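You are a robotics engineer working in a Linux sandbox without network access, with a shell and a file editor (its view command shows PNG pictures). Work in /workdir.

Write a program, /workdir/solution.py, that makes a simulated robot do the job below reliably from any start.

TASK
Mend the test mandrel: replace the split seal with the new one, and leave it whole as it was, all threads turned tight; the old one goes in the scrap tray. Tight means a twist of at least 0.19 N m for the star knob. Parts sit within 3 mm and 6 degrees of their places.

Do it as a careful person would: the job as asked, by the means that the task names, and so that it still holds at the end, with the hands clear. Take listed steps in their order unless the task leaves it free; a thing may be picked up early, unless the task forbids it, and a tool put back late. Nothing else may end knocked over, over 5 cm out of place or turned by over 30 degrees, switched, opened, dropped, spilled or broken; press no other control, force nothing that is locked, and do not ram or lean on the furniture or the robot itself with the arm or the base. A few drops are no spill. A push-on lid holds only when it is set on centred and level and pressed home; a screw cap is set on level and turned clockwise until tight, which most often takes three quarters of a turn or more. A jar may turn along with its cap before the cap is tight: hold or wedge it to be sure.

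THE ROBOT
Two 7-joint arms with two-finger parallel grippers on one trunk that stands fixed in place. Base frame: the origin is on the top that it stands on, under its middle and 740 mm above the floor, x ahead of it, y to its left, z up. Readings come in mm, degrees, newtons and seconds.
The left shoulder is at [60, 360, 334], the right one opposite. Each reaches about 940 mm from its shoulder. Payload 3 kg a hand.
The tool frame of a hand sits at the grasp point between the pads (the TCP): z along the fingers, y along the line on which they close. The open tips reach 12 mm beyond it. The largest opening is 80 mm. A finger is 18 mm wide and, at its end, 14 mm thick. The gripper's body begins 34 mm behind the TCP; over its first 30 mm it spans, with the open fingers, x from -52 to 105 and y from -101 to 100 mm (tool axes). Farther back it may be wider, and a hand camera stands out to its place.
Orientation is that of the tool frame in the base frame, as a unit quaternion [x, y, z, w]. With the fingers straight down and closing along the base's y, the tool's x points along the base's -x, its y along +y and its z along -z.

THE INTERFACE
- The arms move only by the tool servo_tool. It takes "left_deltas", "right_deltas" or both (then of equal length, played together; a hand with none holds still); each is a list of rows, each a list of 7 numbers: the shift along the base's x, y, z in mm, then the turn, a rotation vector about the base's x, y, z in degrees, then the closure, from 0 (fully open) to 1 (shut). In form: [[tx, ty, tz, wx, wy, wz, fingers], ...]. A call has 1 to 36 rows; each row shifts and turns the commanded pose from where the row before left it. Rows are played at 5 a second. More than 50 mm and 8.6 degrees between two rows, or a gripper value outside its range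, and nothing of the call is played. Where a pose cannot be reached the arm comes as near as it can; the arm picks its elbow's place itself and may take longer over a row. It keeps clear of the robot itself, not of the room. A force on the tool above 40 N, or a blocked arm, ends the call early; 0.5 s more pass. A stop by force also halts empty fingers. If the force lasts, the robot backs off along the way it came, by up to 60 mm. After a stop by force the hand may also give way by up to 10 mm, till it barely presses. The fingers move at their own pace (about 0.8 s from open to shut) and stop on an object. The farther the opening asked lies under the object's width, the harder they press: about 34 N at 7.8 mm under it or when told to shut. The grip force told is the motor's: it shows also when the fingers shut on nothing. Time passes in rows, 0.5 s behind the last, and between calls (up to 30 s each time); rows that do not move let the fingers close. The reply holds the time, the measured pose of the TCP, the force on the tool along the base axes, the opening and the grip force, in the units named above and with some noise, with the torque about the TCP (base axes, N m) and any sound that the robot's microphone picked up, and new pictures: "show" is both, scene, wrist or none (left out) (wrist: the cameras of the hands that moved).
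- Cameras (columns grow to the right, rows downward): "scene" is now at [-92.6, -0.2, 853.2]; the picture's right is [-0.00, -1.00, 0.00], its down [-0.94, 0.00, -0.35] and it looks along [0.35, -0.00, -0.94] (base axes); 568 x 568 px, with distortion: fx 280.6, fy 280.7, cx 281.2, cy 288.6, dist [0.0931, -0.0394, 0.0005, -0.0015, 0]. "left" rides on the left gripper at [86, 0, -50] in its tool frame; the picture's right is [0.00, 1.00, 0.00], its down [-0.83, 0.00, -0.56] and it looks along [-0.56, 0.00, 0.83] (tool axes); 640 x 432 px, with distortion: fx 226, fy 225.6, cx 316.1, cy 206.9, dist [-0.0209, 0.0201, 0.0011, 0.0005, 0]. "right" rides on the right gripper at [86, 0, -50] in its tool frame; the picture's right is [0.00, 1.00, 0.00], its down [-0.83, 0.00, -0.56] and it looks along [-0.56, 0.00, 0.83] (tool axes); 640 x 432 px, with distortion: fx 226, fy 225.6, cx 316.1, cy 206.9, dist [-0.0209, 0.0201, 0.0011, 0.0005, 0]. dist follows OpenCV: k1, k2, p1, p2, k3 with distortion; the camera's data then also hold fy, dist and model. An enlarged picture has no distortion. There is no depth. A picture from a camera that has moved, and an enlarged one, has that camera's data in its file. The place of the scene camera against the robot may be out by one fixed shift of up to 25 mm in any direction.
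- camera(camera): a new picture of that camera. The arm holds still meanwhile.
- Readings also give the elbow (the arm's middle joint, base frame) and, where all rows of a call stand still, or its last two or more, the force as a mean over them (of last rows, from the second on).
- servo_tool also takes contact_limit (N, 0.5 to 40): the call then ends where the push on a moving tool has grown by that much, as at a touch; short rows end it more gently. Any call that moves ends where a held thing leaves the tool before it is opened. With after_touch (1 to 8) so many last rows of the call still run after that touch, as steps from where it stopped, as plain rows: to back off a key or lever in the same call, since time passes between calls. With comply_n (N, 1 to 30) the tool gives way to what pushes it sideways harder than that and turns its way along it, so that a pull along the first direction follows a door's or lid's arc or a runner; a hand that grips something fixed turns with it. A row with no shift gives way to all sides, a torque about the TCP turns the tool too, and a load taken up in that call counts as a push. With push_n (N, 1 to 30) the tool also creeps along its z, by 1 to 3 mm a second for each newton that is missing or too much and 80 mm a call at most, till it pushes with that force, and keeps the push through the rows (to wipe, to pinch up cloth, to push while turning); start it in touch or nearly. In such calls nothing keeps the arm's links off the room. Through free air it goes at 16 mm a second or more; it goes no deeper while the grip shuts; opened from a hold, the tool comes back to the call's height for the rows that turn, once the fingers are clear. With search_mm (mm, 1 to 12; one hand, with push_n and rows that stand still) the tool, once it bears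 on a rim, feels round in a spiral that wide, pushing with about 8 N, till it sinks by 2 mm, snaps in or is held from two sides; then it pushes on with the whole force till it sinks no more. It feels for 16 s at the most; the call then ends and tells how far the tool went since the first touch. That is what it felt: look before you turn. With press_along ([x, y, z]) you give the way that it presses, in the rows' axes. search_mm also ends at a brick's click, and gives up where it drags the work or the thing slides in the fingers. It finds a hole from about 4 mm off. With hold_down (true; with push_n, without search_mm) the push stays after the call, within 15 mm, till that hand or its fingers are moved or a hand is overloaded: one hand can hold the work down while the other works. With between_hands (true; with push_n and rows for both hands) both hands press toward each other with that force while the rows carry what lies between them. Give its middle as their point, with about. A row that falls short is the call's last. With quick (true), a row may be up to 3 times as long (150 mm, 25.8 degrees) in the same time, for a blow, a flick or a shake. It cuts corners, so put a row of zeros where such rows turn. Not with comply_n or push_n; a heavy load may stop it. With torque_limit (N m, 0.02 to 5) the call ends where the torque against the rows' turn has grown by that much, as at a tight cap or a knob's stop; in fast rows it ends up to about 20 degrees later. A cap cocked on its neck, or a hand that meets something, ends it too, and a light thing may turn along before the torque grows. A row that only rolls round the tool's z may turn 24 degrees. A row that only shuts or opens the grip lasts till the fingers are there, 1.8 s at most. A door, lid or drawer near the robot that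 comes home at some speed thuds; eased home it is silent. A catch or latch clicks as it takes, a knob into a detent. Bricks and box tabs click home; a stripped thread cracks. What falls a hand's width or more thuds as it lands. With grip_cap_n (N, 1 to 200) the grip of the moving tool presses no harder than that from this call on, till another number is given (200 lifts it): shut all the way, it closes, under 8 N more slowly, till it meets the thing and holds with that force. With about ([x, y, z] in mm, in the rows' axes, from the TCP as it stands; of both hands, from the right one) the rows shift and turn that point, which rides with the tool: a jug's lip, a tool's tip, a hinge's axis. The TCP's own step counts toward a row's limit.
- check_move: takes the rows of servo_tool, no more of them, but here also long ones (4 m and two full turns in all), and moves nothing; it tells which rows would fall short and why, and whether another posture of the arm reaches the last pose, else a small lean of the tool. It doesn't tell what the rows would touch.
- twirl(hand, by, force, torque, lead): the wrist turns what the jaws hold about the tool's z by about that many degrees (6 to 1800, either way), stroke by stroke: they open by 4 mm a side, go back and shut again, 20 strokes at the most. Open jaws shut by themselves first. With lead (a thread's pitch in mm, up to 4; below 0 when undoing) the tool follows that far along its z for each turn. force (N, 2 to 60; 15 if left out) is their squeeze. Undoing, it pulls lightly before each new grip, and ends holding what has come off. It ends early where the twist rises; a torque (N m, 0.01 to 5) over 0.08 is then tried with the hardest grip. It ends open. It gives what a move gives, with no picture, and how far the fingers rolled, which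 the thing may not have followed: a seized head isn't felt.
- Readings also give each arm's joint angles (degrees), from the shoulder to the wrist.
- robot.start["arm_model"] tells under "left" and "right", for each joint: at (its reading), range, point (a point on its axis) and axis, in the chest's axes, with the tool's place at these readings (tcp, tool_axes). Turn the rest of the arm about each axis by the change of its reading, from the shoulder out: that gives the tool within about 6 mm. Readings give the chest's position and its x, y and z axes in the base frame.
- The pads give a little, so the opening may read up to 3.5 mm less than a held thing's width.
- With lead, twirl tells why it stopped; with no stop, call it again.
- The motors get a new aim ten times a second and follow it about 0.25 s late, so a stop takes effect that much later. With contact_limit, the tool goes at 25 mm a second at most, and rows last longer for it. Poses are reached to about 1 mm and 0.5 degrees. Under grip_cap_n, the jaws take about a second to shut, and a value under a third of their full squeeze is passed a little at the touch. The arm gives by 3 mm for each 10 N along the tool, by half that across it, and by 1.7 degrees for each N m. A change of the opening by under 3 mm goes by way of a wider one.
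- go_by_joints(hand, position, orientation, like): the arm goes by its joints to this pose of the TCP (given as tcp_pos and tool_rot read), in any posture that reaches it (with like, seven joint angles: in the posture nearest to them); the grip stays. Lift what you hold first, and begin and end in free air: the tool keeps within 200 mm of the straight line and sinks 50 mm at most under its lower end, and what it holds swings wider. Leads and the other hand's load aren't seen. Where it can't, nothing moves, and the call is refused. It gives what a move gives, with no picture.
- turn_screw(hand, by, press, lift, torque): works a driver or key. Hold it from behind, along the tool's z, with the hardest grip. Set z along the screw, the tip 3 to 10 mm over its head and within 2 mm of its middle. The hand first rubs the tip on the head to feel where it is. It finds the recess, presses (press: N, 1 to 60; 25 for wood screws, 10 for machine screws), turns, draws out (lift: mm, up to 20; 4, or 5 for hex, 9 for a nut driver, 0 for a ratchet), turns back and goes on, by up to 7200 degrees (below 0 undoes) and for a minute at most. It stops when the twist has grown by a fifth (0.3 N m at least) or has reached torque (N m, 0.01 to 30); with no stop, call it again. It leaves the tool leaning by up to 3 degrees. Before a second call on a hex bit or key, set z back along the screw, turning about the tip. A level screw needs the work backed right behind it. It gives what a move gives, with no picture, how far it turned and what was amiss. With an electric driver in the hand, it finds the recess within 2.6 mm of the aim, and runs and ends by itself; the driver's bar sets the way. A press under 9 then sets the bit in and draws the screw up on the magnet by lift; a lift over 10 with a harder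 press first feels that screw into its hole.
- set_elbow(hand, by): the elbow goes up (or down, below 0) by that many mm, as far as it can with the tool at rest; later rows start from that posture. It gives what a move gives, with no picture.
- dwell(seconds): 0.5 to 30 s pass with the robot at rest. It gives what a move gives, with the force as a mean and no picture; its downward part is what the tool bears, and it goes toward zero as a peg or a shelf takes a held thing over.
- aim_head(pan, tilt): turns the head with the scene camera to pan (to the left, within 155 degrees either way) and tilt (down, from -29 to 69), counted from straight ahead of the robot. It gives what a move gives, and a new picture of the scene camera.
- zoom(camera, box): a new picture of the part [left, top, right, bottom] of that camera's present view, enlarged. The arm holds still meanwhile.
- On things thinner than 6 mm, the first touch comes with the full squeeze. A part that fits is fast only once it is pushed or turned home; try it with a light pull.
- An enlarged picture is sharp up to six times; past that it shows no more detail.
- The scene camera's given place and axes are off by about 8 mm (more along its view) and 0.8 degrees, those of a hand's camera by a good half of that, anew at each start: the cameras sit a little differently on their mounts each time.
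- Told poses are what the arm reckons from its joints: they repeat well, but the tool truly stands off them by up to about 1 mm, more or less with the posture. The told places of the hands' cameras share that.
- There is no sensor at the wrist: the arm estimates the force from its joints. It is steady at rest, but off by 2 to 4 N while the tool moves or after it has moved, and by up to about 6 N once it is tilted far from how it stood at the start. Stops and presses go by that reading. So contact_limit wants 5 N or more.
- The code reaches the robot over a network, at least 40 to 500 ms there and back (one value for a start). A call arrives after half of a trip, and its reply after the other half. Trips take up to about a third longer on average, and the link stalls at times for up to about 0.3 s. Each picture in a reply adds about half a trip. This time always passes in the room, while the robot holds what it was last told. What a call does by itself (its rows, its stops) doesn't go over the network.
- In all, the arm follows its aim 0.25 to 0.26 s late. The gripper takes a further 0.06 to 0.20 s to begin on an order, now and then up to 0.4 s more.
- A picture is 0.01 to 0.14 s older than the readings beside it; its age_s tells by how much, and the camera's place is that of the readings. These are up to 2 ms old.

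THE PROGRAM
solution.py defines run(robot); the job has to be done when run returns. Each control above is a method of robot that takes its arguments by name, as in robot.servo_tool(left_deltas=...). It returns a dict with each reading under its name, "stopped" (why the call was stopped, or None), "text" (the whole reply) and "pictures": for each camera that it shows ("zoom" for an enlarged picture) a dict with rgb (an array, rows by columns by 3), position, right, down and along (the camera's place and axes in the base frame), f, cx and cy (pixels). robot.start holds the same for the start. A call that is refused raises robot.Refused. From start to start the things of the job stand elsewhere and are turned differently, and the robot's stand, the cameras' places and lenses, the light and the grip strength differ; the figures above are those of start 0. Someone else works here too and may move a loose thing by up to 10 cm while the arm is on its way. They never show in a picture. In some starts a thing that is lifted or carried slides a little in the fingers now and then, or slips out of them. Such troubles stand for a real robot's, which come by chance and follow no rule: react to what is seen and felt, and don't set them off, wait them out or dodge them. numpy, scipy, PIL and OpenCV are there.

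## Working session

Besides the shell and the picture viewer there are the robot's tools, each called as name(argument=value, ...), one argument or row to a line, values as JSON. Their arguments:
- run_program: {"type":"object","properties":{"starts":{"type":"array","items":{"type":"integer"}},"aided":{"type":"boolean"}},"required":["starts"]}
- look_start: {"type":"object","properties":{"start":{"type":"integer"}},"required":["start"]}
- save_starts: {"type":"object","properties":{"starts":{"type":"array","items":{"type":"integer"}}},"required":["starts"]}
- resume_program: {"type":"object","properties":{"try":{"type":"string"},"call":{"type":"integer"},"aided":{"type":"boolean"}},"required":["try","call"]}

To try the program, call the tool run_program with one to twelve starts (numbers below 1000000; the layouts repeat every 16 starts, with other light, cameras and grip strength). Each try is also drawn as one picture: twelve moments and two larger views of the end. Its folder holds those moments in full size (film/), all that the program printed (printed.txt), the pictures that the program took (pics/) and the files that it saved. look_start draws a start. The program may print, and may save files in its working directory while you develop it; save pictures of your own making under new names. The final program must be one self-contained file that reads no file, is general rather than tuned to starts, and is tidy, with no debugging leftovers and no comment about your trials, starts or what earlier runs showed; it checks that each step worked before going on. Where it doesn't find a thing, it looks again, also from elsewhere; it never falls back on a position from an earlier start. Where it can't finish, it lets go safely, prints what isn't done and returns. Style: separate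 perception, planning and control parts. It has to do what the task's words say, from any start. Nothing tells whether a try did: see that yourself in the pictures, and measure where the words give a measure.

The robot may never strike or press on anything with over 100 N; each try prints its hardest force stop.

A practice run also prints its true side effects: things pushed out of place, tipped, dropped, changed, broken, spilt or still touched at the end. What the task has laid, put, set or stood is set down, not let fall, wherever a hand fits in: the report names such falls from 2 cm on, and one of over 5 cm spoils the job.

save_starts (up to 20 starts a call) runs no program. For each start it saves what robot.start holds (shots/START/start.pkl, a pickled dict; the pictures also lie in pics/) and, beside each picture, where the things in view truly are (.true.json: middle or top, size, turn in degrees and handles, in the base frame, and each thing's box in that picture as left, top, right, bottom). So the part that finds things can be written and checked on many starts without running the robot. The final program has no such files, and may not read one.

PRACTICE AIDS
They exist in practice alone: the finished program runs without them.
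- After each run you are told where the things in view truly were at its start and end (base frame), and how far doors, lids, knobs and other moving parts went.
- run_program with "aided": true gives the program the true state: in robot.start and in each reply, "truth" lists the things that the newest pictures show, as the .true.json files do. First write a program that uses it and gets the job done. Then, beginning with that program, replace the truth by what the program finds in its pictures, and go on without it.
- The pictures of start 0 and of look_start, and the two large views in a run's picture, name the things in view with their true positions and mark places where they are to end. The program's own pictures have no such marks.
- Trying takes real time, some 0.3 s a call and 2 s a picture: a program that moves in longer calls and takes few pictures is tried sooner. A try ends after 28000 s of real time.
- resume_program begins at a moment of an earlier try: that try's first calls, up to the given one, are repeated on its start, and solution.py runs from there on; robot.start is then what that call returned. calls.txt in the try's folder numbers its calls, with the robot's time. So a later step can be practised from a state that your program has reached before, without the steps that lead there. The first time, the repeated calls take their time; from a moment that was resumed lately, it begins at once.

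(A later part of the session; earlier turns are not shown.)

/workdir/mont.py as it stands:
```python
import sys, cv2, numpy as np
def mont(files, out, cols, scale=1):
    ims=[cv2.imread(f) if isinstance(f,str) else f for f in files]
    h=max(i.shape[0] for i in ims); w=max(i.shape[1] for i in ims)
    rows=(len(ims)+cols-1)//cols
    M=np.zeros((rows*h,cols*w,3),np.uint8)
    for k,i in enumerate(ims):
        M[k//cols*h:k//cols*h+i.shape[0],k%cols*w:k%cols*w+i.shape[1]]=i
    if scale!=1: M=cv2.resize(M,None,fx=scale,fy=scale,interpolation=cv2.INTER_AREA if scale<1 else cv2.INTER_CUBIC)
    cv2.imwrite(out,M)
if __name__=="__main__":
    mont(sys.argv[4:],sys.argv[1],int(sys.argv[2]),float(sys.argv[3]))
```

```bash
cd /workdir && cat src/3control.py; sed -n 115,240p src/1perception.py
```

```text
# ======================================================================================
# Control
# ======================================================================================

CAMERA_IN_TOOL = Frame(np.array([86.0, 0.0, -50.0]), spin([0, -CAMERA_DOWN, 0]) * spin(UP * 90))
ROWS_PER_CALL = 36
TORQUE_DOUBT = 0.15  # N m by which the reading of a twist may be off
# Postures, as joint angles; the same angles give mirrored postures on the two arms.
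RESTING = np.array([0.0, 0, 0, 58, 0, 122, 0])           # upper arm upright, hand high ahead
READY = np.array([55.0, 0, 0, 90, 0, 90, 0])             # upper arm upright, hand over the table
FINGERS_UP = np.array([0.0, 15, 55, 150, 150, 155, -90])  # over the table, for the other hand to take from


class Arm:
    """One arm: its readings, the pose that it was last told, and its moves."""

    def __init__(self, robot, hand):
        self.robot, self.hand = robot, hand
        self.mount, self.calibrated = np.zeros(6), False
        self.cast = colour_cast(robot.start["pictures"][hand])
        self.facing = 0.0  # the bearing that its shoulder is turned to; None while it works
        self.read(robot.start)
        self.closure = 1 - self.width / FULL_OPENING
        self.adopt_measured_pose()

    def read(self, reply):
        def reading(name):
            return np.array(reply[f"{self.hand}_{name}"], float)
        self.tool = Frame(reading("tcp_pos"), Rotation.from_quat(reading("tool_rot")))
        self.force, self.torque = reading("ft_force"), reading("ft_torque")
        self.width, self.squeeze = float(reading("gripper_width")), float(reading("grip_force"))
        self.joints = reading("joint angles")
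        return reply["stopped"] if "stopped" in reply else None

    def adopt_measured_pose(self):
        yaw, pitch, _ = (self.tool.turn * FINGERS_DOWN.inv()).as_euler("ZYX", degrees=True)
        likely = yaw_for_wrist(self.hand, self.tool.at, self.joints[6])
        self.aim, self.pose = self.tool, np.append(self.tool.at, [likely + wrap(yaw - likely), pitch])

    def rows(self, waypoints, step, turn):
        frames = [self.aim] + [tool_frame(pose) for pose in steps_along(self.pose, waypoints, step, turn)]
        rows = []
        for before, after in zip(frames, frames[1:]):
            change = np.append(after.at - before.at, (after.turn * before.turn.inv()).as_rotvec(degrees=True))
            pieces = int(norm(change[3:]) / (turn + 0.5)) + 1
            rows += [(change / pieces).tolist() + [float(np.clip(self.closure, 0, 1))]] * pieces
        return rows

    def can_follow(self, waypoints):
        try:
            reply = self.robot.check_move(**{f"{self.hand}_deltas": self.rows(waypoints, 200, 45)})
        except self.robot.Refused:
            return False
        return "every row is in reach" in reply["text"]

    def play(self, waypoints, step=36.0, turn=7.5, **limits):
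        """Move through waypoints. Returns why the robot stopped early, or None."""
        rows = self.rows(waypoints, step, turn)
        for first in range(0, len(rows), ROWS_PER_CALL):
            stopped = self.read(self.robot.servo_tool(
                **{f"{self.hand}_deltas": rows[first:first + ROWS_PER_CALL]}, **limits))
            if stopped:
                self.adopt_measured_pose()
                return stopped
        self.pose = np.array(waypoints[-1], float)
        self.aim = tool_frame(self.pose)
        return None

    def go(self, *waypoints, step=36.0):
        """Move through free air, and make sure of having arrived."""
        for route in (waypoints, waypoints[-1:], waypoints[-1:]):
            stopped = self.play(route, step)
            if stopped:
                raise Trouble(f"the {self.hand} arm was stopped: {stopped}")
            if norm(self.tool.at - self.aim.at) < 3 and (self.tool.turn * self.aim.turn.inv()).magnitude() < 0.04:
                return
            self.adopt_measured_pose()
        raise NoWay(f"the {self.hand} arm fell short of its goal")

    def settle(self, pose, tolerance=0.35):
        """Move to a pose close by and trim away what the arm is left off it sideways."""
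        self.go(pose, step=12.0)
        for _ in range(4):
            miss = (self.tool.at - pose[:3]) * [1, 1, 0]
            if norm(miss) < tolerance:
                return
            self.aim = Frame(self.aim.at + 0.7 * miss, self.aim.turn)
            self.go(pose)

    def feel(self, pose, force, step=3.0):
        """Move slowly to a pose. Returns whether a touch ended the move."""
        return self.play([pose], step, contact_limit=force) is not None

    def set_opening(self, width):
        self.closure = 1 - width / FULL_OPENING
        if abs(self.width - width) > 1:
            self.read(self.robot.servo_tool(**{f"{self.hand}_deltas": [[0.0] * 6 + [self.closure]]}))

    @property
    def holding(self):
        return self.squeeze > 3 and self.width > 8

    def reach_down(self, pose, opening, allowance):
        """From over a pose, go straight down to it, or to a touch at most so far above it."""
        self.set_opening(opening)
        self.settle(shifted(pose, UP * 24), tolerance=0.7)
        if self.feel(pose, 8) and self.tool.at[2] > pose[2] + allowance:
            raise Trouble("the fingers met something on their way down")

    def close_round(self, load, grip):
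        """From over a part, go down round it and shut the fingers on it."""
        part = load.part
        self.reach_down(grip, part.opening, 3.5)
        self.set_opening(0.0)
        if not self.holding or not (load.askew or -9 < self.width - 2 * part.radius < 4):
            raise Trouble(f"the fingers shut to {self.width:.0f} mm, not on the {part.name}")

    def twirl(self, degrees, **options):
        """Turn the knob along its thread. Returns the robot's word on why it stopped."""
        stopped = self.read(self.robot.twirl(hand=self.hand, by=degrees, force=25,
                                             lead=float(np.copysign(THREAD_PITCH, degrees)), **options))
        self.adopt_measured_pose()
        self.closure = 1.0 if self.holding else 1 - self.width / FULL_OPENING
        if self.width < 2 * KNOB_HUB_RADIUS:
            raise Trouble("the star knob has left the fingers")
        return stopped or ""

    def square_up(self, point):
        """With the fingers open round the knob, bring the hand upright at a point."""
        self.set_opening(max(self.width, KNOB.opening))
        self.go(np.append(point, [self.pose[3], 0.0]))

    def steady_twist(self):
        """The torque about the upright, read at rest."""
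        self.read(self.robot.dwell(seconds=0.5))
        return self.torque[2]

    def bears_twist(self, twist):
        """Shut the fingers, and tell whether what they grip stands up to a clockwise twist."""
        slack = self.steady_twist()
        self.set_opening(0.0)
        for _ in range(10):
            self.play([self.pose - [0, 0, 0, 0.9, 0]])
            if (self.torque[2] + self.steady_twist()) / 2 - slack > twist + TORQUE_DOUBT:
                return self.holding
        return False

    def look(self, points=None):
        """A picture of the hand's camera: all of its view, or enlarged round some points."""
        if points is None:
            picture = self.robot.camera(camera=self.hand)["pictures"][self.hand]
        else:
            whole = self.robot.start["pictures"][self.hand]
            local = (self.tool * CAMERA_IN_TOOL).into(points)
            pixels = local[:, :2] / np.maximum(local[:, 2:], 20) * whole["f"] + [whole["cx"], whole["cy"]]
            size = np.array(np.shape(whole["rgb"])[1::-1])
            low = np.clip(pixels.min(0) - 18, 0, size - 60)
            box = [int(edge) for edge in (*low, *np.clip(pixels.max(0) + 18, low + 60, size))]
            picture = self.robot.zoom(camera=self.hand, box=box)["pictures"]["zoom"]
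        view = View(picture, self.mount, self.cast)
        view.hide_hand(self.tool, self.width)
        return view

    def pose_at_joints(self, joints):
        model = self.robot.start["arm_model"][self.hand]
        moved = Frame(np.array(self.robot.start["chest position"], float), Rotation.identity())
        for angle, reading, point, axis in zip(joints, model["at"], model["point"], model["axis"]):
            turn = spin(unit(np.array(axis, float)) * (angle - reading))
            moved = moved * Frame(point - turn.apply(point), turn)
        return moved * Frame(np.array(model["tcp"], float), Rotation.from_matrix(np.array(model["tool_axes"]).T))

    def swing(self, *postures):
        """Go through postures by the joints."""
        for joints in postures:
            goal = self.pose_at_joints(joints)
            if norm(goal.at - self.tool.at) < 10:
                continue
            stopped = self.read(self.robot.go_by_joints(
                hand=self.hand, position=goal.at.tolist(), orientation=goal.turn.as_quat().tolist(),
                like=joints.tolist()))
            self.adopt_measured_pose()
            if stopped:
                raise Trouble(f"the {self.hand} arm was stopped: {stopped}")

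    def roll_forearm(self, posture):
        """Go to a posture with the hand the other way up, in short swings."""
        count = int(abs(posture[4] - self.joints[4]) / 15) + 1
        self.swing(*np.linspace(self.joints, posture, count + 1)[1:])

    def rest(self, facing):
        """Hold the hand high ahead of its shoulder, whose slim side is turned to a bearing."""
        if self.facing is None:
            self.swing(READY)
        below = np.append(self.pose_at_joints(RESTING).at - [8, 0, 100], [0, 0])
        self.go(at_height(self.pose, np.clip(self.pose[2], HIGH + 50, below[2])), below)
        self.swing(RESTING + SIDE[self.hand] * facing * np.array([-1, 0, 1, 0, 0, 0, 0]))
        self.facing = facing

    def wake(self):
        """Come from the start, from rest or from high over the table to the first survey pose."""
        at_start, self.facing = self.facing == 0, None
        if not at_start:
            self.swing(READY)
        self.go(at_height(self.pose, HIGH + 50), survey_poses(self.hand, 0)[0])




def leaflet_probes(gap):
    half = LEAFLET[1] / 2
    edge = [(y, 0, 0, -1) for y in np.linspace(-half + 12, half - 12, 16)]
    edge += [(side * half, z, side, 0) for side in (-1, 1) for z in np.linspace(15, 200, 8)]
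    y, z, out_y, out_z = np.array(edge).T
    inside = np.column_stack([(z - gap * out_z) * LEAFLET_LEAN, y - gap * out_y, z - gap * out_z])
    return inside, np.column_stack([z * LEAFLET_LEAN + gap * out_z, y + gap * out_y, z])


def outline_contrast(views, layers, pairs, xs, ys, headings):
    """The best of a grid of poses, as (contrast, x, y, heading)."""
    places = np.array([(x, y, 0.0) for x in xs for y in ys])
    best = (-np.inf, 0.0, 0.0, 0.0)
    for heading in headings:
        total, count = 0.0, 0.2 * len(views) * len(pairs[0])
        for view, layer in zip(views, layers):
            inner, outer = (view.project(places[:, None] + spin(UP * heading).apply(p)) for p in pairs)
            shown = view.shows(inner) & view.shows(outer)
            total = total + (np.tanh(sample(layer, inner) - sample(layer, outer)) * shown).sum(1)
            count = count + 0.8 * shown.sum(1)
        score = total / count
        best = max(best, (score.max(), *places[score.argmax(), :2], heading))
    return best


def refine_outline(views, layers, probes, frame, stages):
    """Search ever closer round a pose; a stage is (gap, step in mm, step in degrees)."""
    x, y, heading = *frame.at[:2], frame.heading
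    steps = np.arange(-3, 4)
    for gap, step, turn in stages:
        score, x, y, heading = outline_contrast(views, layers, probes(gap), x + step * steps,
                                                y + step * steps, heading + turn * steps)
    return flat_frame(x, y, 0.0, heading), score


def search_table(views, layers, pairs, last, steps=(14, 14), headings=range(-90, 90, 15)):
    """A rough pose: anywhere on the table, or within a hand's move of where the thing was last."""
    low, high = ((0, -480), (500, 560)) if last is None else (last.at[:2] - 125, last.at[:2] + 125)
    xs, ys = (np.arange(*span) for span in zip(low, high, steps))
    _, x, y, heading = outline_contrast(views, layers, pairs, xs, ys, headings)
    return flat_frame(x, y, 0, heading)


def best_fit(fits):
    return max(fits, key=lambda fit: fit[1])


def find_plate(views):
    layers = [-np.minimum(view.redness, 0.05) / 0.08 for view in views]
    probes = rectangle_probes(PLATE)
    rough = search_table(views, layers, probes(11.0), None)
    frame, score = best_fit(refine_outline(views, layers, probes, rough * flat_frame(0, 0, 0, quarter),
                                           [(7.0, 3.5, 3.0), (4.0, 1.2, 1.0)]) for quarter in (0, 90))
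    return frame if score > 0.45 else None


def yellowness(view):
    return np.clip(view.greenness - 0.15, 0, 0.4) / 0.2


def share_shown(views, points):
    return np.any([view.shows(view.project(points)) for view in views], axis=0).mean()


def find_tray(views, yellow, last):
    """Find a tray by the colour of its floor and by its bright rim; None if it is not well seen."""
    shine = [(view.light + view.redness) / 0.12 for view in views]
    colour = [yellowness(view) if yellow else bright * 0.3 - 4 * yellowness(view)
              for view, bright in zip(views, shine)]
    floor = rectangle_probes(TRAY * [1, 1, 0])(24.0)[0], rectangle_probes(TRAY)(12.0)[1]

    def fit(guess, bonus):
        frame, rim = refine_outline(views, shine, tray_rim_probes, guess, [(2.5, 1.2, 1.0), (1.5, 0.4, 0.3)])
        fill = outline_contrast(views, colour, floor, frame.at[:1], frame.at[1:2], [frame.heading])[0]
        seen = share_shown(views, frame.out(tray_rim_probes(0.0)[0])) > 0.55 and rim > 0.2 and fill > 0.1
        return frame, seen * (rim + fill / 3 + bonus)

    rough, steps = search_table(views, colour, floor, last), np.arange(-24, 25, 3.0)
    fits = [fit(last, 0.1)] if last else []
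    for first in (-45, 45):
        _, x, y, heading = outline_contrast(views, shine, tray_rim_probes(3.0), rough.at[0] + steps,
                                            rough.at[1] + steps, range(first, first + 90, 3))
        fits.append(fit(flat_frame(x, y, 0, heading), 0.0))
    frame, score = best_fit(fits)
    return frame if score > 0.47 else None


def find_leaflet(views, last):
    light = [view.light / 0.15 for view in views]
    paper = [cv2.morphologyEx(layer, cv2.MORPH_CLOSE, np.ones((5, 5))) for layer in light]
    rough = search_table(views, paper, leaflet_probes(9.0), last, (7, 16), range(-39, 40, 3))
    frame, score = refine_outline(views, light, leaflet_probes, rough, [(6.0, 3.5, 0.8), (4.0, 1.2, 0.3)])
    if last and refine_outline(views, light, leaflet_probes, last, [(4.0, 1.5, 0.4)])[1] > score - 0.2:
        return last
    return frame if score > 0.6 else None


def leaflet_corners(leaflet):
    half, top = LEAFLET[1] / 2 + 2, LEAFLET[2] + 4
    return leaflet.out([(x, y, z) for y in (-half, half)
                        for x, z in ((0, 0), (top * LEAFLET_LEAN, top), (LEAFLET[0], 0))])


# ---- Parts: a model's outline is fitted to the edges in the picture ----

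@dataclass
class Edges:
    """Points of a part's outline (in its own frame) and the picture's edges next to them."""
    view: View
    points: np.ndarray
    normals: np.ndarray
    pixels: np.ndarray
    weights: np.ndarray
    colour: np.ndarray  # how well what lies just inside of each edge suits the part
    scale: float

    def misses(self, frame):
        offsets = self.view.project(frame.out(self.points)) - self.pixels
        return (offsets * self.normals).sum(1) / self.scale

    def residuals(self, frame, spread):
        misses = self.misses(frame) / max(spread, 0.4 / self.scale)
        return self.weights * np.sign(misses) * np.sqrt(np.log1p(misses ** 2))
```

```bash
cd /workdir && cat src/4job.py
```

```text
# ======================================================================================
# The job
# ======================================================================================

PARTS = (KNOB, RING, OLD_SEAL, NEW_SEAL)
TRIES = 10
RESTING_BEARING = 70.0  # a resting arm's shoulder is turned this far toward the other arm


class Job:
    """The steps of the repair. One arm works at a time while the other rests out of its way."""

    def __init__(self, robot):
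        self.robot = robot
        self.arm, self.idle = Arm(robot, "right"), Arm(robot, "left")
        self.bench = Bench()
        self.load = None

    # ---- Getting about ----

    def find_route(self, goals, checks=60):
        """The first of some poses that the hand can get to, and its route to the hover over it."""
        options = ((goal, route) for goal in goals for route in islice(
            routes(self.bench, self.arm.hand, self.arm.pose, hover_over(self.bench, goal), self.arm.width, self.load), 6))
        for goal, route in islice(options, checks):
            if self.arm.can_follow(route + [goal]):
                return goal, route
        raise NoWay(f"the {self.arm.hand} hand finds no way to its goal")

    def travel(self, *poses):
        """Go to the first of some poses that the hand can get to."""
        arm = self.arm
        for pose in poses:
            if np.allclose(pose, arm.pose):
                return
            high = min(arm.pose[2], pose[2]) > HIGH - 50
            for route in [[pose]] if high else routes(self.bench, arm.hand, arm.pose, pose, arm.width, self.load):
                if arm.can_follow(route):
                    arm.go(*route)
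                    return
        raise NoWay(f"the {arm.hand} hand finds no way to where it would look")

    def withdraw(self):
        self.travel(*(survey_poses(self.arm.hand, round_number)[0] for round_number in (0, 2)))

    def use(self, hand):
        if hand != self.arm.hand:
            self.withdraw()
            self.arm.rest(SIDE[hand] * RESTING_BEARING)
            self.arm, self.idle = self.idle, self.arm
            self.arm.wake()
        if not self.arm.calibrated:
            self.calibrate_camera()

    def make_room(self, point):
        """Turn the resting arm's shoulder out of the way of work close to it."""
        wrist = wrist_centre(self.arm.hand, np.append(point, [0, 0])) - SHOULDER[self.idle.hand]
        if norm(wrist[:2]) < 260 and abs(bearing(wrist) - self.idle.facing) > 20:
            self.idle.rest(bearing(wrist))

    # ---- Looking ----

    def wide_view(self):
        view = self.arm.look()
        view.hide_robot()
        if self.load:
            view.hide((self.arm.tool * self.load.frame).out(1.2 * rim_points(self.load.part)))
        return view

    def loose_parts(self):
        return [part for part in self.bench.parts if part not in self.bench.stack()]

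    def survey(self, needed, hoped_for=()):
        """Look over the table, from other places too, till the things with these names are seen."""
        missing = {*needed, *hoped_for}
        for round_number in range(SURVEY_ROUNDS):
            views = []
            for pose in survey_poses(self.arm.hand, round_number):
                try:
                    self.travel(pose)
                except NoWay:
                    continue
                views.append(self.wide_view())
            if views:
                parts = [part for part in PARTS if part.name in missing or part in self.loose_parts()]
                missing -= update_bench(self.bench, views, parts)
            if not missing:
                return
        if missing & set(needed):
            raise Trouble("not found: " + ", ".join(missing & set(needed)))

    def mandrel_view(self):
        return self.arm.look(self.bench.mandrel.out(np.vstack([BOLTS, circle(24, self.bench.column_height())])))

    def calibrate_camera(self):
        """Look at the mandrel from several sides to learn its axis and how the hand's camera sits."""
        views, stack = [], self.bench.stack()
        for pose in mandrel_view_poses(self.bench, self.arm.hand):
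            self.travel(pose)
            views.append(self.mandrel_view())
        self.arm.mount, self.bench.mandrel = calibrate(
            views, self.bench.mandrel, 1.0 if self.idle.calibrated else 20.0, stack[-1] if stack else None)
        self.arm.calibrated = True
        self.bench.parts.update({part: self.bench.mandrel * flat_frame(0, 0, part.seat) for part in stack})

    def fit_close_up(self, part, near):
        view = self.arm.look(near + corners(-np.full(3, part.radius), np.full(3, part.radius)))
        if self.bench.on_post(near):
            return fit_on_post([view], part, self.bench.mandrel)
        return fit_lying([view], part, near, self.bench.floors_near(near, part))

    def look_closely(self, part, near):
        """Look for a part under the hand, if need be from a second side. Returns its pose, or None."""
        hover, fits = self.arm.pose, [self.fit_close_up(part, near)]
        if fits[0][1] < 0.8:
            with suppress(NoWay):
                self.travel(*second_look_poses(self.arm.hand, hover))
                fits.append(self.fit_close_up(part, near))
                self.travel(hover)
        frame, support = best_fit(fits)
        if support < 0.68:
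            self.bench.parts.pop(part, None)
            return None
        self.bench.parts[part] = frame
        return frame

    def search(self, part):
        """Look for a lost part: on the post, then all over the table."""
        self.travel(mandrel_view_poses(self.bench, self.arm.hand)[-1])
        if not self.look_closely(part, self.bench.mandrel.at + UP * (part.seat + 8)):
            self.look_round_for(part)

    def look_round_for(self, part):
        """From on high, take an enlarged look at each spot where a part seems to lie."""
        fits = [(None, 0.66)]
        for pose in chain(*(survey_poses(self.arm.hand, number) for number in range(SURVEY_ROUNDS))):
            with suppress(NoWay):
                self.travel(pose)
                view = self.wide_view()
                update_bench(self.bench, [view], self.loose_parts())
                for place, _ in spot_part(view, part):
                    if best_fit(fits)[1] < 0.8:
                        fits.append(self.fit_close_up(part, place))
            if best_fit(fits)[1] >= 0.8:
                break
        if best_fit(fits)[0] is None:
            raise Trouble(f"the {part.name} is nowhere to be seen")
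        self.bench.parts[part] = best_fit(fits)[0]

    def check_load(self):
        """Make sure that the load is still held. Returns whether it is seen how it lies in the fingers now."""
        part, tool = self.load.part, self.arm.tool
        held = self.load.frame.out(1.25 * rim_points(part))
        view = self.arm.look(tool.out(np.vstack([held, held + UP * 10])))
        frame, support = fit_held(view, part, tool, self.load.frame)
        if not self.arm.holding:
            raise Trouble(f"the {part.name} has left the fingers")
        seen = support > 0.66 and not self.load.askew
        if seen:
            self.load.frame = frame
        return seen

    # ---- Picking up ----

    def approach(self, part, plan, opening):
        """Bring the hand over a part, following it if it has been moved. Returns the pose to go down to."""
        for _ in range(5):
            expected = self.bench.parts[part]
            self.make_room(expected.at)
            self.arm.set_opening(FULL_OPENING)
            goal, route = self.find_route(plan(self.bench, self.arm.hand, part, self.arm.pose[3]))
            self.arm.go(*route[:-1])
            if not self.bench.on_post(expected.at):
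                update_bench(self.bench, [self.wide_view()], self.loose_parts())
                if not self.still_suits(goal, part, expected, opening):
                    continue
            self.arm.go(route[-1])
            if not self.look_closely(part, self.bench.parts[part].at):
                raise Trouble(f"the {part.name} is not where it was")
            if self.still_suits(goal, part, expected, opening) and np.allclose(self.arm.pose, route[-1]):
                return shifted(goal, self.bench.parts[part].at - expected.at)
        raise Trouble(f"the place of the {part.name} does not settle")

    def still_suits(self, goal, part, expected, opening):
        """Whether a pose that was planned at a part holds good after a new look."""
        seen = self.bench.parts[part]
        pose = shifted(goal, seen.at - expected.at)
        return (norm(seen.at - expected.at) < 6 and norm(seen.axis - expected.axis) < 0.2
                and ease(self.bench, self.arm.hand, pose, finger_points(opening), part) is not None)

    def slide_clear(self, part):
        """Shift a hemmed-in part with the very fingertips to where there is room to grip it."""
        arm = self.arm
        start = self.approach(part, stroke_poses, STROKE_OPENING)
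        frame = self.bench.parts[part]
        shift = stroke(frame, start)
        arm.reach_down(start, STROKE_OPENING, 2.5)
        if dips_into_hole(frame, start):  # pinched and just lifted, it does not drag a tray along
            arm.set_opening(0.0)
            arm.play([shifted(start, UP * 6), shifted(start, UP * 6 + shift), shifted(start, UP + shift)],
                     step=3.0, contact_limit=12)
            arm.set_opening(STROKE_OPENING)
        else:
            arm.feel(shifted(arm.pose, shift), 10)
        arm.go(hover_over(self.bench, arm.pose), step=12.0)
        arm.set_opening(FULL_OPENING)
        if not self.look_closely(part, frame.at + 0.9 * shift):
            raise Trouble(f"the {part.name} did not come along")

    def get_at(self, part, hands):
        """Bring the first hand that can over a part, which is slid clear if need be. Returns the grip pose."""
        for plan, hand in product((grip_poses, stroke_poses), hands):
            if plan(self.bench, hand, part, 0.0):
                with suppress(NoWay):
                    self.use(hand)
                    if plan is stroke_poses:
                        self.slide_clear(part)
                    return self.approach(part, grip_poses, part.opening)
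        del self.bench.parts[part]  # so that it is looked for afresh
        raise Trouble(f"no hand gets at the {part.name}")

    def unscrew(self, grip):
        """Turn the gripped knob till it comes off its thread."""
        arm, highest = self.arm, KNOB_ON_STUD + KNOB.grip_height
        if grip[2] > highest - 1.5:  # it barely sits on the stud, and must find the thread to leave it
            arm.twirl(60)
        for turns in range(1, 13):
            if "come off" in arm.twirl(-360):
                return arm.set_opening(0.0)
            centre = np.clip(arm.pose[:2], grip[:2] - 1, grip[:2] + 1)
            arm.square_up(np.append(centre, min(grip[2] + turns * THREAD_PITCH, highest)))
        raise Trouble("the star knob does not come off")

    def pick(self, part, destination):
        """Take up a part, if possible with a hand that also reaches its destination."""
        frame = self.bench.parts[part]
        hands = ["right", "left"]
        if part is KNOB and frame.tilt > 150:  # it will change hands, so both must be ready
            self.use("left")
            hands.reverse()
        hands.sort(key=lambda hand: (not reaches_upright(hand, frame.at), not reaches_upright(hand, destination)))
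        grip = self.get_at(part, hands)
        self.arm.close_round(gripped(part, self.bench.parts[part], tool_frame(grip)), grip)
        load = gripped(part, self.bench.parts[part], self.arm.tool)
        if part is KNOB and self.bench.on_post(grip):
            self.unscrew(grip)
        del self.bench.parts[part]
        self.load = load
        if self.arm.feel(hover_over(self.bench, self.arm.pose), 22, step=5.0) or not self.arm.holding:
            self.release()
            raise Trouble(f"the {part.name} did not come along")

    def turn_over(self):
        """Right an upturned knob: its hand holds it up from below, and the other takes it from above."""
        giver, taker = self.arm, self.idle
        self.check_load()
        if abs(self.load.level_pitch) > 8 or self.load.askew or not taker.calibrated:
            raise NoWay("the star knob cannot be passed on as it is held")
        self.withdraw()
        taker.rest(0.0)
        try:
            giver.swing(READY)
            giver.roll_forearm(FINGERS_UP)
            self.check_load()
            offered = giver.tool * self.load.frame
            grip = taking_pose(taker.hand, giver.tool, offered)
            taker.go(shifted(grip, UP * 90))
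            taker.close_round(gripped(KNOB, offered, tool_frame(grip)), grip)
            self.arm, self.idle, self.load = taker, giver, gripped(KNOB, offered, taker.tool)
        finally:
            self.idle.set_opening(FULL_OPENING)
            taker.go(at_height(taker.pose, max(taker.pose[2], giver.tool.at[2] + 90)), step=20.0)
            taker.rest(SIDE[giver.hand] * RESTING_BEARING)
            giver.roll_forearm(READY)
            self.idle.rest(SIDE[self.arm.hand] * RESTING_BEARING)
            self.arm.wake()

    # ---- Putting down ----

    def release(self):
        """Open the fingers and draw them up clear of what they held."""
        self.arm.set_opening(self.load.part.opening)
        self.load = None
        self.arm.go(hover_over(self.bench, self.arm.pose), step=12.0)
        self.arm.set_opening(FULL_OPENING)

    def lay_down(self, find_spots):
        """Set the load down on the first of some spots that can be had, and see that it lies there."""
        arm, part = self.arm, self.load.part
        for _ in range(4):
            goal, route = self.find_route(pose for spot in islice(find_spots(), 12) for pose in
                                          laying_poses(self.bench, arm.hand, self.load, spot, arm.pose[3])[:3])
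            spot = tool_frame(goal).out(self.load.frame.at)
            arm.go(*route[:-1])
            before = things_distance(self.bench, spot[None])
            update_bench(self.bench, [self.wide_view()], self.loose_parts())
            if (abs(things_distance(self.bench, spot[None]) - before) < 8
                    and ease(self.bench, arm.hand, goal, finger_points(part.opening), part) is not None):
                break
        else:
            raise Trouble(f"no settled spot for the {part.name}")
        arm.go(route[-1])
        self.check_load()
        goal = laying_pose(self.bench, self.load, spot, *goal[3:])
        arm.feel(shifted(goal, UP * 6), 8, step=5.0)
        arm.feel(goal, 6, step=1.2)
        if not arm.holding or arm.tool.at[2] > goal[2] + 8:
            raise Trouble(f"the {part.name} did not get down to its spot")
        self.release()
        if not self.look_closely(part, spot):
            raise Trouble(f"the {part.name} is not where it was laid")

    def lay_aside(self, hands=None):
        self.lay_down(lambda: free_spots(self.bench, hands or [self.arm.hand], self.load.part))

    def lay_in_scrap_tray(self):
        self.lay_down(lambda: tray_spots(self.bench.scrap_tray))
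        if not self.is_scrapped():
            raise Trouble("the split seal does not lie flat in the scrap tray")

    def is_scrapped(self):
        seal = self.bench.parts[OLD_SEAL]
        return covers(self.bench.scrap_tray, TRAY, seal.at, OLD_SEAL.radius - 2) and abs(seal.axis[2]) > 0.99

    def lower_onto_post(self, height):
        """Centre the load over the post and lower it till its middle is at a height, or under it."""
        arm, part = self.arm, self.load.part
        yaw = post_yaw(self.bench, arm.hand)

        def seated(axis):
            if abs(self.load.level_pitch) > 24 or self.load.roll > 3.5:
                raise NoWay(f"the {part.name} lies too askew in the fingers")
            return carrying_pose(self.load, axis + UP * height, yaw, self.load.level_pitch)

        arm.go(*self.find_route([seated(self.bench.mandrel.at)])[1])
        axis = sight_axis(arm.look(self.bench.mandrel.out(BOLTS)), self.bench.mandrel)
        if not self.check_load():
            raise NoWay(f"it is not seen how the {part.name} lies in the fingers")
        goal = seated(axis)
        over_stud = shifted(goal, UP * (STUD_TOP + 4 + part.height / 2 - height))
        if arm.feel(over_stud, 8, step=5.0):
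            raise Trouble(f"the {part.name} met the stud too soon")
        arm.settle(over_stud)
        arm.feel(shifted(goal, -UP), 7 if part is KNOB else 14, step=1.0 if part is KNOB else 2.5)
        if arm.holding and arm.tool.at[2] > goal[2] + 2:
            arm.play([arm.pose] * 4, push_n=10, search_mm=4, press_along=[0, 0, -1])
            arm.adopt_measured_pose()
        if not arm.holding or arm.tool.at[2] > goal[2] + 2:
            raise Trouble(f"the {part.name} did not go down on the post")

    def slide_onto_post(self):
        part = self.load.part
        self.lower_onto_post(part.seat)
        self.release()
        self.check_seated(part)

    def check_seated(self, part):
        seat = self.bench.mandrel.at + UP * part.seat
        frame = self.look_closely(part, seat)
        if frame is None or norm(frame.at - seat) > 2.8 or frame.tilt > 5:
            raise Trouble(f"the {part.name} is not on its seat")

    def screw_on(self):
        """Set the knob on the stud and turn it till it stands up to the twist that is asked for."""
        arm = self.arm
        self.lower_onto_post(KNOB_ON_STUD)
        knob = self.bench.parts[KNOB] = arm.aim * self.load.frame
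        self.load = None
        square = np.append(knob.at + UP * KNOB.grip_height, [arm.pose[3], 0.0])
        if norm(square - arm.pose) > 2:  # the wrist must turn about the knob's own axis
            arm.set_opening(KNOB.opening)
            arm.settle(square)
        for _ in range(12):
            stiff = "twist" in arm.twirl(360, torque=1.6 * TIGHT)
            arm.square_up(np.append(knob.at[:2], max(arm.pose[2], KNOB.seat + KNOB.grip_height)))
            if stiff:
                arm.settle(arm.pose)
                if arm.bears_twist(TIGHT):
                    break
        else:
            raise Trouble("the star knob does not get tight")
        arm.set_opening(FULL_OPENING)
        arm.go(hover_over(self.bench, arm.pose), step=12.0)
        self.check_seated(KNOB)

    # ---- Steps, each tried again from what is then seen ----

    def get_ready(self):
        self.idle.rest(-SIDE[self.idle.hand] * RESTING_BEARING)
        self.arm.wake()
        self.survey(["mandrel"], ["leaflet"])
        self.bench.parts.update({part: self.bench.mandrel * flat_frame(0, 0, part.seat) for part in PARTS[:3]})
        self.calibrate_camera()
        self.withdraw()
        self.bench = Bench(self.bench.mandrel, parts=self.bench.parts)
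        self.survey(["scrap tray", NEW_SEAL.name], ["leaflet", "seal tray"])

    def move(self, part, put):
        """Pick up a part and put it; where that hand or grip cannot, lay it down to be taken anew."""
        for _ in range(4):
            if self.load is None:
                if part not in self.bench.parts:
                    self.search(part)
                self.pick(part, self.bench.scrap_tray.at if part is OLD_SEAL else self.bench.mandrel.at + UP * part.seat)
            try:
                if self.load.upturned:
                    self.turn_over()
                return put()
            except NoWay:
                if self.load is None:
                    raise
                self.lay_aside(list(SIDE))
        raise Trouble(f"no hand gets the {part.name} to its place")

    def check_scrap(self):
        if self.load is None:
            self.look_round_for(OLD_SEAL)
        if self.load or not self.is_scrapped():
            self.move(OLD_SEAL, self.lay_in_scrap_tray)

    def back_off(self):
        """After a trouble: keep what is still held, and draw the hand up into free air."""
        arm = self.arm
        arm.steady_twist()
        if self.load and not arm.holding:
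            self.load = None
        if self.load is None and arm.squeeze > 3 and arm.width > 3:
            arm.set_opening(min(arm.width + 8, FULL_OPENING))
        if arm.pose[2] < STUD_TOP + 30:
            arm.play([hover_over(self.bench, arm.pose)], step=8.0)
        if self.load is None:
            arm.set_opening(FULL_OPENING)

    def attempt(self, step):
        """Do a step. After a trouble, try again; after several, straighten the arm and look round first."""
        for troubles in range(TRIES):
            try:
                if troubles:
                    self.back_off()
                if troubles > 1 and self.bench.mandrel:
                    self.withdraw()
                    self.arm.wake()
                    self.survey([])
                step()
                return True
            except (Trouble, self.robot.Refused) as trouble:
                print(f"Trouble: {trouble}.")
        return False

    def let_go(self):
        """Set down what is still held: on a free spot, or else on whatever lies under the hand."""
        with suppress(Trouble, self.robot.Refused):
            self.back_off()
            if self.load:
                self.lay_aside()
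        if self.load:
            self.arm.feel(at_height(self.arm.pose, 15), 7, step=5.0)
            self.release()

    def steps(self):
        return [("find the things", self.get_ready),
                ("take off the star knob", lambda: self.move(KNOB, self.lay_aside)),
                ("take off the pressure ring", lambda: self.move(RING, self.lay_aside)),
                ("lay the split seal in the scrap tray", lambda: self.move(OLD_SEAL, self.lay_in_scrap_tray)),
                ("fit the new seal", lambda: self.move(NEW_SEAL, self.slide_onto_post)),
                ("refit the pressure ring", lambda: self.move(RING, self.slide_onto_post)),
                ("screw the star knob on tight", lambda: self.move(KNOB, self.screw_on)),
                ("see that the split seal still lies in the scrap tray", self.check_scrap)]


def run(robot):
    job = Job(robot)
    steps = job.steps()
    while steps and job.attempt(steps[0][1]):
        steps.pop(0)
    with suppress(Trouble, robot.Refused):
        if steps:
            job.let_go()
        job.withdraw()
    print(f"Not done: {'; '.join(name for name, _ in steps)}." if steps else "The mandrel is mended.")
```

```bash
cd /workdir && cat dev/lg.sh; cat dev/harness.py; cat dev/off.py; ls runs/030_start32 | head -40; cat runs/030_start32/printed.txt; wc -l runs/030_start32/log.txt
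```

```text
#!/bin/sh
# lg.sh RUN from to [all]
awk -v a=$2 -v b=$3 '$1>=a && $1<=b' runs/$1/log.txt | if [ -n "$4" ]; then cat; else grep -v -E '^ *[0-9]+ +[0-9.]+ +(servo|dwell).*\]  $|zoom|camera|find_route|> (use|move|approach|release)'; fi | sed -e 's/  */ /g; s/\[ /[/g; s/the force on the tool changed by as much as was asked.*/TOUCH/; s/contact_limit/cl/' | cut -c1-${W:-190}


# ---------------- DEV HARNESS ----------------
import pickle as _pk, traceback as _tb, time as _time
np.set_printoptions(suppress=True, precision=1, linewidth=220)
_LOG = None
_S = dict(n=0, t=0, pics=0, truth={}, job=None)
_N = {KNOB: 'star knob', RING: 'pressure ring', OLD_SEAL: 'split seal', NEW_SEAL: 'seal'}
def _log(*a):
    print('%4d %6.1f' % (_S['n'], _S['t']), *a, file=_LOG, flush=True)
class _Spy:
    def __init__(s, r): s._r = r; s.start = r.start; s.Refused = r.Refused
    def __getattr__(s, name):
        f = getattr(s._r, name)
        def call(**k):
            _S['n'] += 1
            try: r = f(**k)
            except s.Refused as e:
                _log('   REFUSED', name, e); raise
            _S['t'] = r.get('t', _S['t'])
            for t in r.get('truth') or []: _S['truth'][t['name']] = t
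            hand = k.get('hand') or k.get('camera') or ('left' if 'left_deltas' in k else 'right')
            opt = {a: b for a, b in k.items() if not a.endswith('deltas') and a not in ('hand', 'position', 'orientation')}
            if name in ('camera', 'zoom'):
                j = _S['job']; a = j.arm; pic = dict(list(r['pictures'].values())[0])
                pic['rgb'] = cv2.imencode('.png', np.ascontiguousarray(pic['rgb']))[1]
                _pk.dump(dict(pic=pic, truth=r.get('truth') or [], tcp=a.tool.at, rot=a.tool.turn.as_quat(), width=a.width, mount=a.mount, cast=a.cast, state=_state()), open('p%03d.pkl' % _S['n'], 'wb'))
                _log('   ', name, opt)
            elif name == 'check_move':
                if 'every row is in reach' not in r['text']: _log('    check', r['text'][:260].replace('\n', ' '))
            else:
                g = lambda x: np.array(r[hand + '_' + x])
                e = (Rotation.from_quat(g('tool_rot')) * FINGERS_DOWN.inv()).as_euler('ZYX', degrees=True)
                snd = [l for l in r['text'].split('\n') if 'sound' in l or 'heard' in l or 'rolled' in l]
                _log('   ', name[:5], hand[0], len(k.get(hand + '_deltas', [])), opt or '', g('tcp_pos'), e, 'F', g('ft_force'), 'Tz', g('ft_torque')[2], 'w', g('gripper_width'), g('grip_force'), 'q', g('joint angles').round().astype(int), r['stopped'] or '', snd or '')
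                _pk.dump((_S['n'], _state()), open('states.pkl', 'ab'))
            return r
        return call
def _fr(f): return None if f is None else (f.at.copy(), f.turn.as_quat())
def _state():
    j = _S['job']; b = j.bench
    return dict(hand=j.arm.hand, arms={a.hand: (a.mount, a.calibrated, a.facing) for a in (j.arm, j.idle)}, load=j.load and (j.load.part.name, _fr(j.load.frame)),
                parts={p.name: _fr(f) for p, f in b.parts.items()}, **{k: _fr(getattr(b, k)) for k in ('mandrel', 'scrap_tray', 'seal_tray', 'leaflet')})
def _show(x):
    if isinstance(x, Frame): return '<%s tilt %.1f head %.0f>' % (x.at, x.tilt, x.heading)
    if isinstance(x, Part): return x.name
    if isinstance(x, (tuple, list, set)): return '(' + ', '.join(_show(y) for y in x) + ')'
    if isinstance(x, float): return '%.2f' % x
    if isinstance(x, (np.ndarray, str, int, bool, np.bool_)) or x is None: return str(x)
    return type(x).__name__
def _tr(part):
    t = _S['truth'].get(_N[part]); return '' if t is None else 'TRUE %s tilt %s' % (t['centre'], t.get('tilt'))
def _wrap(owner, name, enter=True):
    f = getattr(owner, name) if owner else globals()[name]
    def g(*a, **k):
        args = _show(a[1:] if owner else [x for x in a if isinstance(x, (Part, bool))])
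        if enter: _log('>', name, args)
        try: r = f(*a, **k)
        except Trouble as e:
            _log('!', name, e); raise
        if not enter or r is not None:
            _log('=', name, args, _show(r), 'world ' + _show(a[2] * r[0]) if name == 'fit_held' else '', *[_tr(x) for x in a if isinstance(x, Part)])
        return r
    if owner: setattr(owner, name, g)
    else: globals()[name] = g
for _n in ('use', 'survey', 'pick', 'approach', 'unscrew', 'lay_down', 'lower_onto_post', 'screw_on', 'back_off', 'release', 'move', 'withdraw', 'turn_over', 'let_go', 'check_scrap', 'slide_clear'): _wrap(Job, _n)
_wrap(Job, 'find_route', False); _wrap(Arm, 'bears_twist', False)
for _n in ('find_leaflet', 'find_tray', 'find_plate', 'find_part', 'calibrate', 'sight_axis', 'fit_held', 'fit_on_post', 'fit_lying'): _wrap(None, _n, False)
_init = Job.__init__
def _i(self, robot): _S['job'] = self; _init(self, robot)
Job.__init__ = _i
_run = run
def run(robot):
    global _LOG
    _LOG = open('log.txt', 'w'); t = _time.time()
    try: _run(_Spy(robot))
    except Exception:
        _log(_tb.format_exc()); print('CRASH', _tb.format_exc()[-400:])
    print('calls', _S['n'], 't', _S['t'], 'real', round(_time.time() - t))
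import sys,pickle,time,glob; sys.path.insert(0,'/workdir')
from mont import mont
exec(''.join(open(f'/workdir/src/{n}.py').read() for n in ('0head','1perception','2planning','3control','4job')))
np.set_printoptions(suppress=True,precision=2,linewidth=200)
N={KNOB:'star knob',RING:'pressure ring',OLD_SEAL:'split seal',NEW_SEAL:'seal'}
BY={p.name:p for p in N}
def load(f): return pickle.load(open(f,'rb'))
def FR(t): return None if t is None else Frame(np.array(t[0]),Rotation.from_quat(t[1]))
def bench_of(s): return Bench(*[FR(s[k]) for k in ('mandrel','scrap_tray','seal_tray','leaflet')],{BY[k]:FR(v) for k,v in s['parts'].items()})
def V(f,mount=None,robot=False):
    d=load(f); pic=dict(d['pic'])
    if pic['rgb'].ndim<3: pic['rgb']=cv2.imdecode(pic['rgb'],1)
    v=View(pic,d.get('mount',np.zeros(6)) if mount is None else mount,d.get('cast',np.ones(3))); v.tool=Frame(d['tcp'],Rotation.from_quat(d['rot'])); v.hide_hand(v.tool,d['width'])
    if robot: v.hide_robot()
    v.T={t['name']:t for t in d['truth']}; v.raw=pic['rgb']; v.d=d
    if 'state' in d: v.bench=bench_of(d['state']); l=d['state']['load']; v.load=l and Load(BY[l[0]],FR(l[1]))
    return v
def P(run,n,**k): return V(f'/workdir/runs/{run}/p{n:03d}.pkl',**k)
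def draw(v,pts=(),col=(0,255,0),mask=True):
    im=np.ascontiguousarray(v.raw[...,::-1]).astype(np.uint8)
    if mask: im[v.clear==0]=im[v.clear==0]*[1,.8,.8]
    for p in pts:
        for q in v.project(p): cv2.circle(im,tuple(np.round(np.clip(q,-9,9999)*8).astype(int)),6,col,-1,cv2.LINE_AA,3)
    return im
def ol(v,part,f): return f.out(outline(v,part,f)[0])
if __name__=="__main__" and len(sys.argv)>3 and sys.argv[0].endswith('off.py'):
    ims=[];run=None
    for a in sys.argv[3:]:
        if a.isdigit(): im=draw(P(run,int(a)),mask=False); cv2.putText(im,f'{run} {a}',(4,16),0,.55,(255,0,255),2); ims.append(im)
        else: run=a
    mont(ims,'/workdir/pics/m.png',int(sys.argv[1]),float(sys.argv[2]))
calls.txt
film
film.png
log.txt
p004.pkl
p007.pkl
p010.pkl
p013.pkl
p016.pkl
p019.pkl
p022.pkl
p026.pkl
p049.pkl
p051.pkl
p057.pkl
p061.pkl
p073.pkl
p076.pkl
p082.pkl
p085.pkl
p091.pkl
p094.pkl
p100.pkl
p103.pkl
p109.pkl
p112.pkl
p118.pkl
p121.pkl
p127.pkl
p130.pkl
p136.pkl
p139.pkl
pics
printed.txt
solution.py
states.pkl
Trouble: the right hand finds no way to its goal.
Trouble: the right hand finds no way to its goal.
Trouble: the right hand finds no way to its goal.
Trouble: the right hand finds no way to its goal.
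Trouble: the right hand finds no way to its goal.
Trouble: the right hand finds no way to its goal.
Trouble: the right hand finds no way to its goal.
Trouble: the right hand finds no way to its goal.
Trouble: the right hand finds no way to its goal.
Trouble: the right hand finds no way to its goal.
Not done: take off the pressure ring; lay the split seal in the scrap tray; fit the new seal; refit the pressure ring; screw the star knob on tight; see that the split seal still lies in the scrap tray.
calls 146 t 430.5 real 376
309 runs/030_start32/log.txt
```

```bash
cd /workdir && W=200 dev/lg.sh 030_start32 0 90 | cut -c1-200
```

```text
 2 5.2 go_by l 0 {'like': [70.0, 0.0, -70.0, 58.0, 0.0, 122.0, 0.0]} [512.3 359.5 716.9] [0.1 0. -0.1] F [0.2 -0.1 -0.2] Tz -0.04 w 80.0 0.1 q [58 0 -58 58 0 122 0] 
 3 7.7 > survey ((mandrel), (leaflet))
 7 10.2 = find_leaflet () <[301. -27.7 0. ] tilt 0.0 head -1> 
 7 10.2 = find_plate () <[196. 77.7 0. ] tilt 0.0 head 0> 
 7 10.2 = find_tray (True) <[196.8 -168.2 0. ] tilt 0.0 head -0> 
 7 10.2 = find_tray (False) <[207. 311.2 0. ] tilt 0.0 head -0> 
 16 25.4 = calibrate (star knob) ([-0.7 -0.3 -8.9 0. 0. 0. ], <[194.4 78.7 0. ] tilt 0.0 head 0>) TRUE [195.0, 80.0, 109.0] tilt 0
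 16 25.4 > withdraw ()
 18 30.7 > survey ((scrap tray, new seal), (leaflet, seal tray))
 22 33.1 = find_leaflet () <[298.7 -26.2 0. ] tilt 0.0 head -2> 
 22 33.1 = find_tray (True) <[193.8 -172. 0. ] tilt 0.0 head 0> 
 22 33.1 = find_tray (False) <[203.2 315.8 0. ] tilt 0.0 head 0> 
 22 33.1 = find_part (new seal) <[66.2 164.9 8. ] tilt 0.0 head -22> TRUE [67.0, 168.0, 8.0] tilt 0
 22 33.1 > pick (star knob, [194.4 78.7 109. ])
 26 41.4 = fit_on_post (star knob) (<[194.4 78.8 108.5] tilt 0.0 head 30>, 1.00) TRUE [195.0, 80.0, 109.0] tilt 0
 26 41.4 = approach (star knob, function, 53.00) [194.4 78.8 112.5 123. 0. ] TRUE [195.0, 80.0, 109.0] tilt 0
 33 50.2 > unscrew ([194.4 78.8 112.5 123. 0. ])
 34 82.5 twirl r 0 {'by': -360, 'force': 25, 'lead': -1.5} [194.8 79.7 113.1] [-57.2 -0. 0.2] F [-0.6 0.3 0.4] Tz -0.11 w 68.7 0.1 q [7 22 61 143 -38 32 -203] ['fingers rolled: -360.0']
 36 118.4 twirl r 0 {'by': -360, 'force': 25, 'lead': -1.5} [194.4 80.1 115.7] [-57.2 -0.5 0.3] F [-1.9 -0.2 -0.2] Tz 0.02 w 69.5 0.1 q [2 26 66 142 -45 35 -198] ['fingers rolled: -360.0']
 38 154.1 twirl r 0 {'by': -360, 'force': 25, 'lead': -1.5} [194.8 79.4 117.5] [-57. -0.1 0.1] F [-1.4 0.4 -0.1] Tz -0.07 w 69.5 0.0 q [-2 29 69 142 -49 38 -196] ['fingers rolled: -360.0']
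 40 189.7 twirl r 0 {'by': -360, 'force': 25, 'lead': -1.5} [194.7 79.6 119. ] [-56.5 -0.1 -0.1] F [0.9 0.5 -0.4] Tz -0.05 w 69.5 0.1 q [-4 32 71 142 -51 40 -195] ['fingers rolled: -360.0']
 42 225.6 twirl r 0 {'by': -360, 'force': 25, 'lead': -1.5} [194.6 79.2 120.1] [-56.1 -0.2 -0.1] F [-0.4 0.2 -0.3] Tz 0.06 w 69.5 0.1 q [-5 34 73 141 -53 42 -194] ['fingers rolled: -360.0']
 44 259.4 twirl r 0 {'by': -360, 'force': 25, 'lead': -1.5} [194.8 79.7 127.5] [-56.1 -0.5 0. ] F [0.4 0.2 -1.7] Tz -0.08 w 45.6 22.7 q [-7 35 75 141 -54 44 -194] it has come off its thread and is sti
 46 262.2 > lay_down (function)
 49 265.2 = find_leaflet () <[298.7 -26.2 0. ] tilt 0.0 head -2> 
 49 265.2 = find_tray (True) None 
 49 265.2 = find_tray (False) <[203.6 317.4 0. ] tilt 0.0 head 0> 
 49 265.2 = find_part (new seal) <[65.6 166.1 8. ] tilt 0.0 head -15> TRUE [67.0, 168.0, 8.0] tilt 0
 51 267.5 = fit_held (star knob) (<[-0.9 0.2 4.9] tilt 179.5 head -87>, 0.96) world <[320.3 259. 52.6] tilt 0.7 head 169> TRUE [321.0, 260.0, 53.0] tilt 1
 57 275.6 = fit_lying (star knob) (<[320.2 260. 13. ] tilt 0.0 head -10>, 0.96) TRUE [321.0, 262.0, 13.0] tilt 0
 57 275.6 > pick (pressure ring, [194.4 78.7 88. ])
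 61 282.5 = fit_on_post (pressure ring) (<[194.3 79. 87.6] tilt 0.0 head 7>, 1.00) TRUE [195.0, 80.0, 88.0] tilt 0
 61 282.5 = approach (pressure ring, function, 53.00) [194.3 79. 95. 123. 0. ] TRUE [195.0, 80.0, 88.0] tilt 0
 66 291.1 > lay_down (function)
 66 291.1 ! lay_down the right hand finds no way to its goal
 66 291.1 > lay_down (function)
 66 291.1 ! lay_down the right hand finds no way to its goal
 66 291.1 ! move the right hand finds no way to its goal
 66 291.1 > back_off ()
 67 293.1 > lay_down (function)
 67 293.1 ! lay_down the right hand finds no way to its goal
 67 293.1 > lay_down (function)
 67 293.1 ! lay_down the right hand finds no way to its goal
 67 293.1 ! move the right hand finds no way to its goal
 67 293.1 > back_off ()
 68 295.3 > withdraw ()
 71 302.4 go_by r 0 {'like': [55.0, 0.0, 0.0, 90.0, 0.0, 90.0, 0.0]} [378.3 94.3 526. ] [54.8 -0.3 -0. ] F [0.4 -0.9 -2.4] Tz 0.02 w 45.6 33.0 q [45 0 10 90 0 90 0] 
 72 305.4 > survey (())
 76 307.8 = find_leaflet () <[298.7 -26.2 0. ] tilt 0.0 head -2> 
 76 307.8 = find_tray (True) <[194.2 -172.4 0. ] tilt 0.0 head 0> 
 76 307.8 = find_tray (False) <[204.4 315.8 0. ] tilt 0.0 head -0> 
 76 307.8 = find_part (star knob) <[319.6 259. 12.9] tilt 0.0 head -11> TRUE [321.0, 262.0, 13.0] tilt 0
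 76 307.8 = find_part (new seal) <[66.2 165.1 7.9] tilt 0.0 head -27> TRUE [67.0, 168.0, 8.0] tilt 0
 76 307.8 > lay_down (function)
 76 307.8 ! lay_down the right hand finds no way to its goal
 76 307.8 > lay_down (function)
 76 307.8 ! lay_down the right hand finds no way to its goal
 76 307.8 ! move the right hand finds no way to its goal
 76 307.8 > back_off ()
 77 312.1 > withdraw ()
 80 316.1 go_by r 0 {'like': [55.0, 0.0, 0.0, 90.0, 0.0, 90.0, 0.0]} [378. 94.4 525.6] [54.9 -0.1 0.1] F [0.9 -0.4 -2.7] Tz 0.23 w 45.6 33.2 q [44 0 10 90 0 90 0] 
 81 319.1 > survey (())
 85 321.5 = find_leaflet () <[298.7 -26.2 0. ] tilt 0.0 head -2> 
 85 321.5 = find_tray (True) <[193.8 -172.4 0. ] tilt 0.0 head 0> 
 85 321.5 = find_tray (False) <[203.2 315.4 0. ] tilt 0.0 head 0> 
 85 321.5 = find_part (star knob) <[319.6 258.8 13. ] tilt 0.0 head -10> TRUE [321.0, 262.0, 13.0] tilt 0
 85 321.5 = find_part (new seal) <[66.5 165.3 8. ] tilt 0.0 head -33> TRUE [67.0, 168.0, 8.0] tilt 0
 85 321.5 > lay_down (function)
 85 321.5 ! lay_down the right hand finds no way to its goal
 85 321.5 > lay_down (function)
 85 321.5 ! lay_down the right hand finds no way to its goal
 85 321.5 ! move the right hand finds no way to its goal
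 85 321.5 > back_off ()
 86 325.7 > withdraw ()
 89 329.9 go_by r 0 {'like': [55.0, 0.0, 0.0, 90.0, 0.0, 90.0, 0.0]} [378.2 94.7 525.2] [55. 0.2 0.2] F [-0.5 -1.3 -1.9] Tz 0.08 w 45.6 32.8 q [43 0 12 90 0 90 0] 
 90 332.9 > survey (())
```

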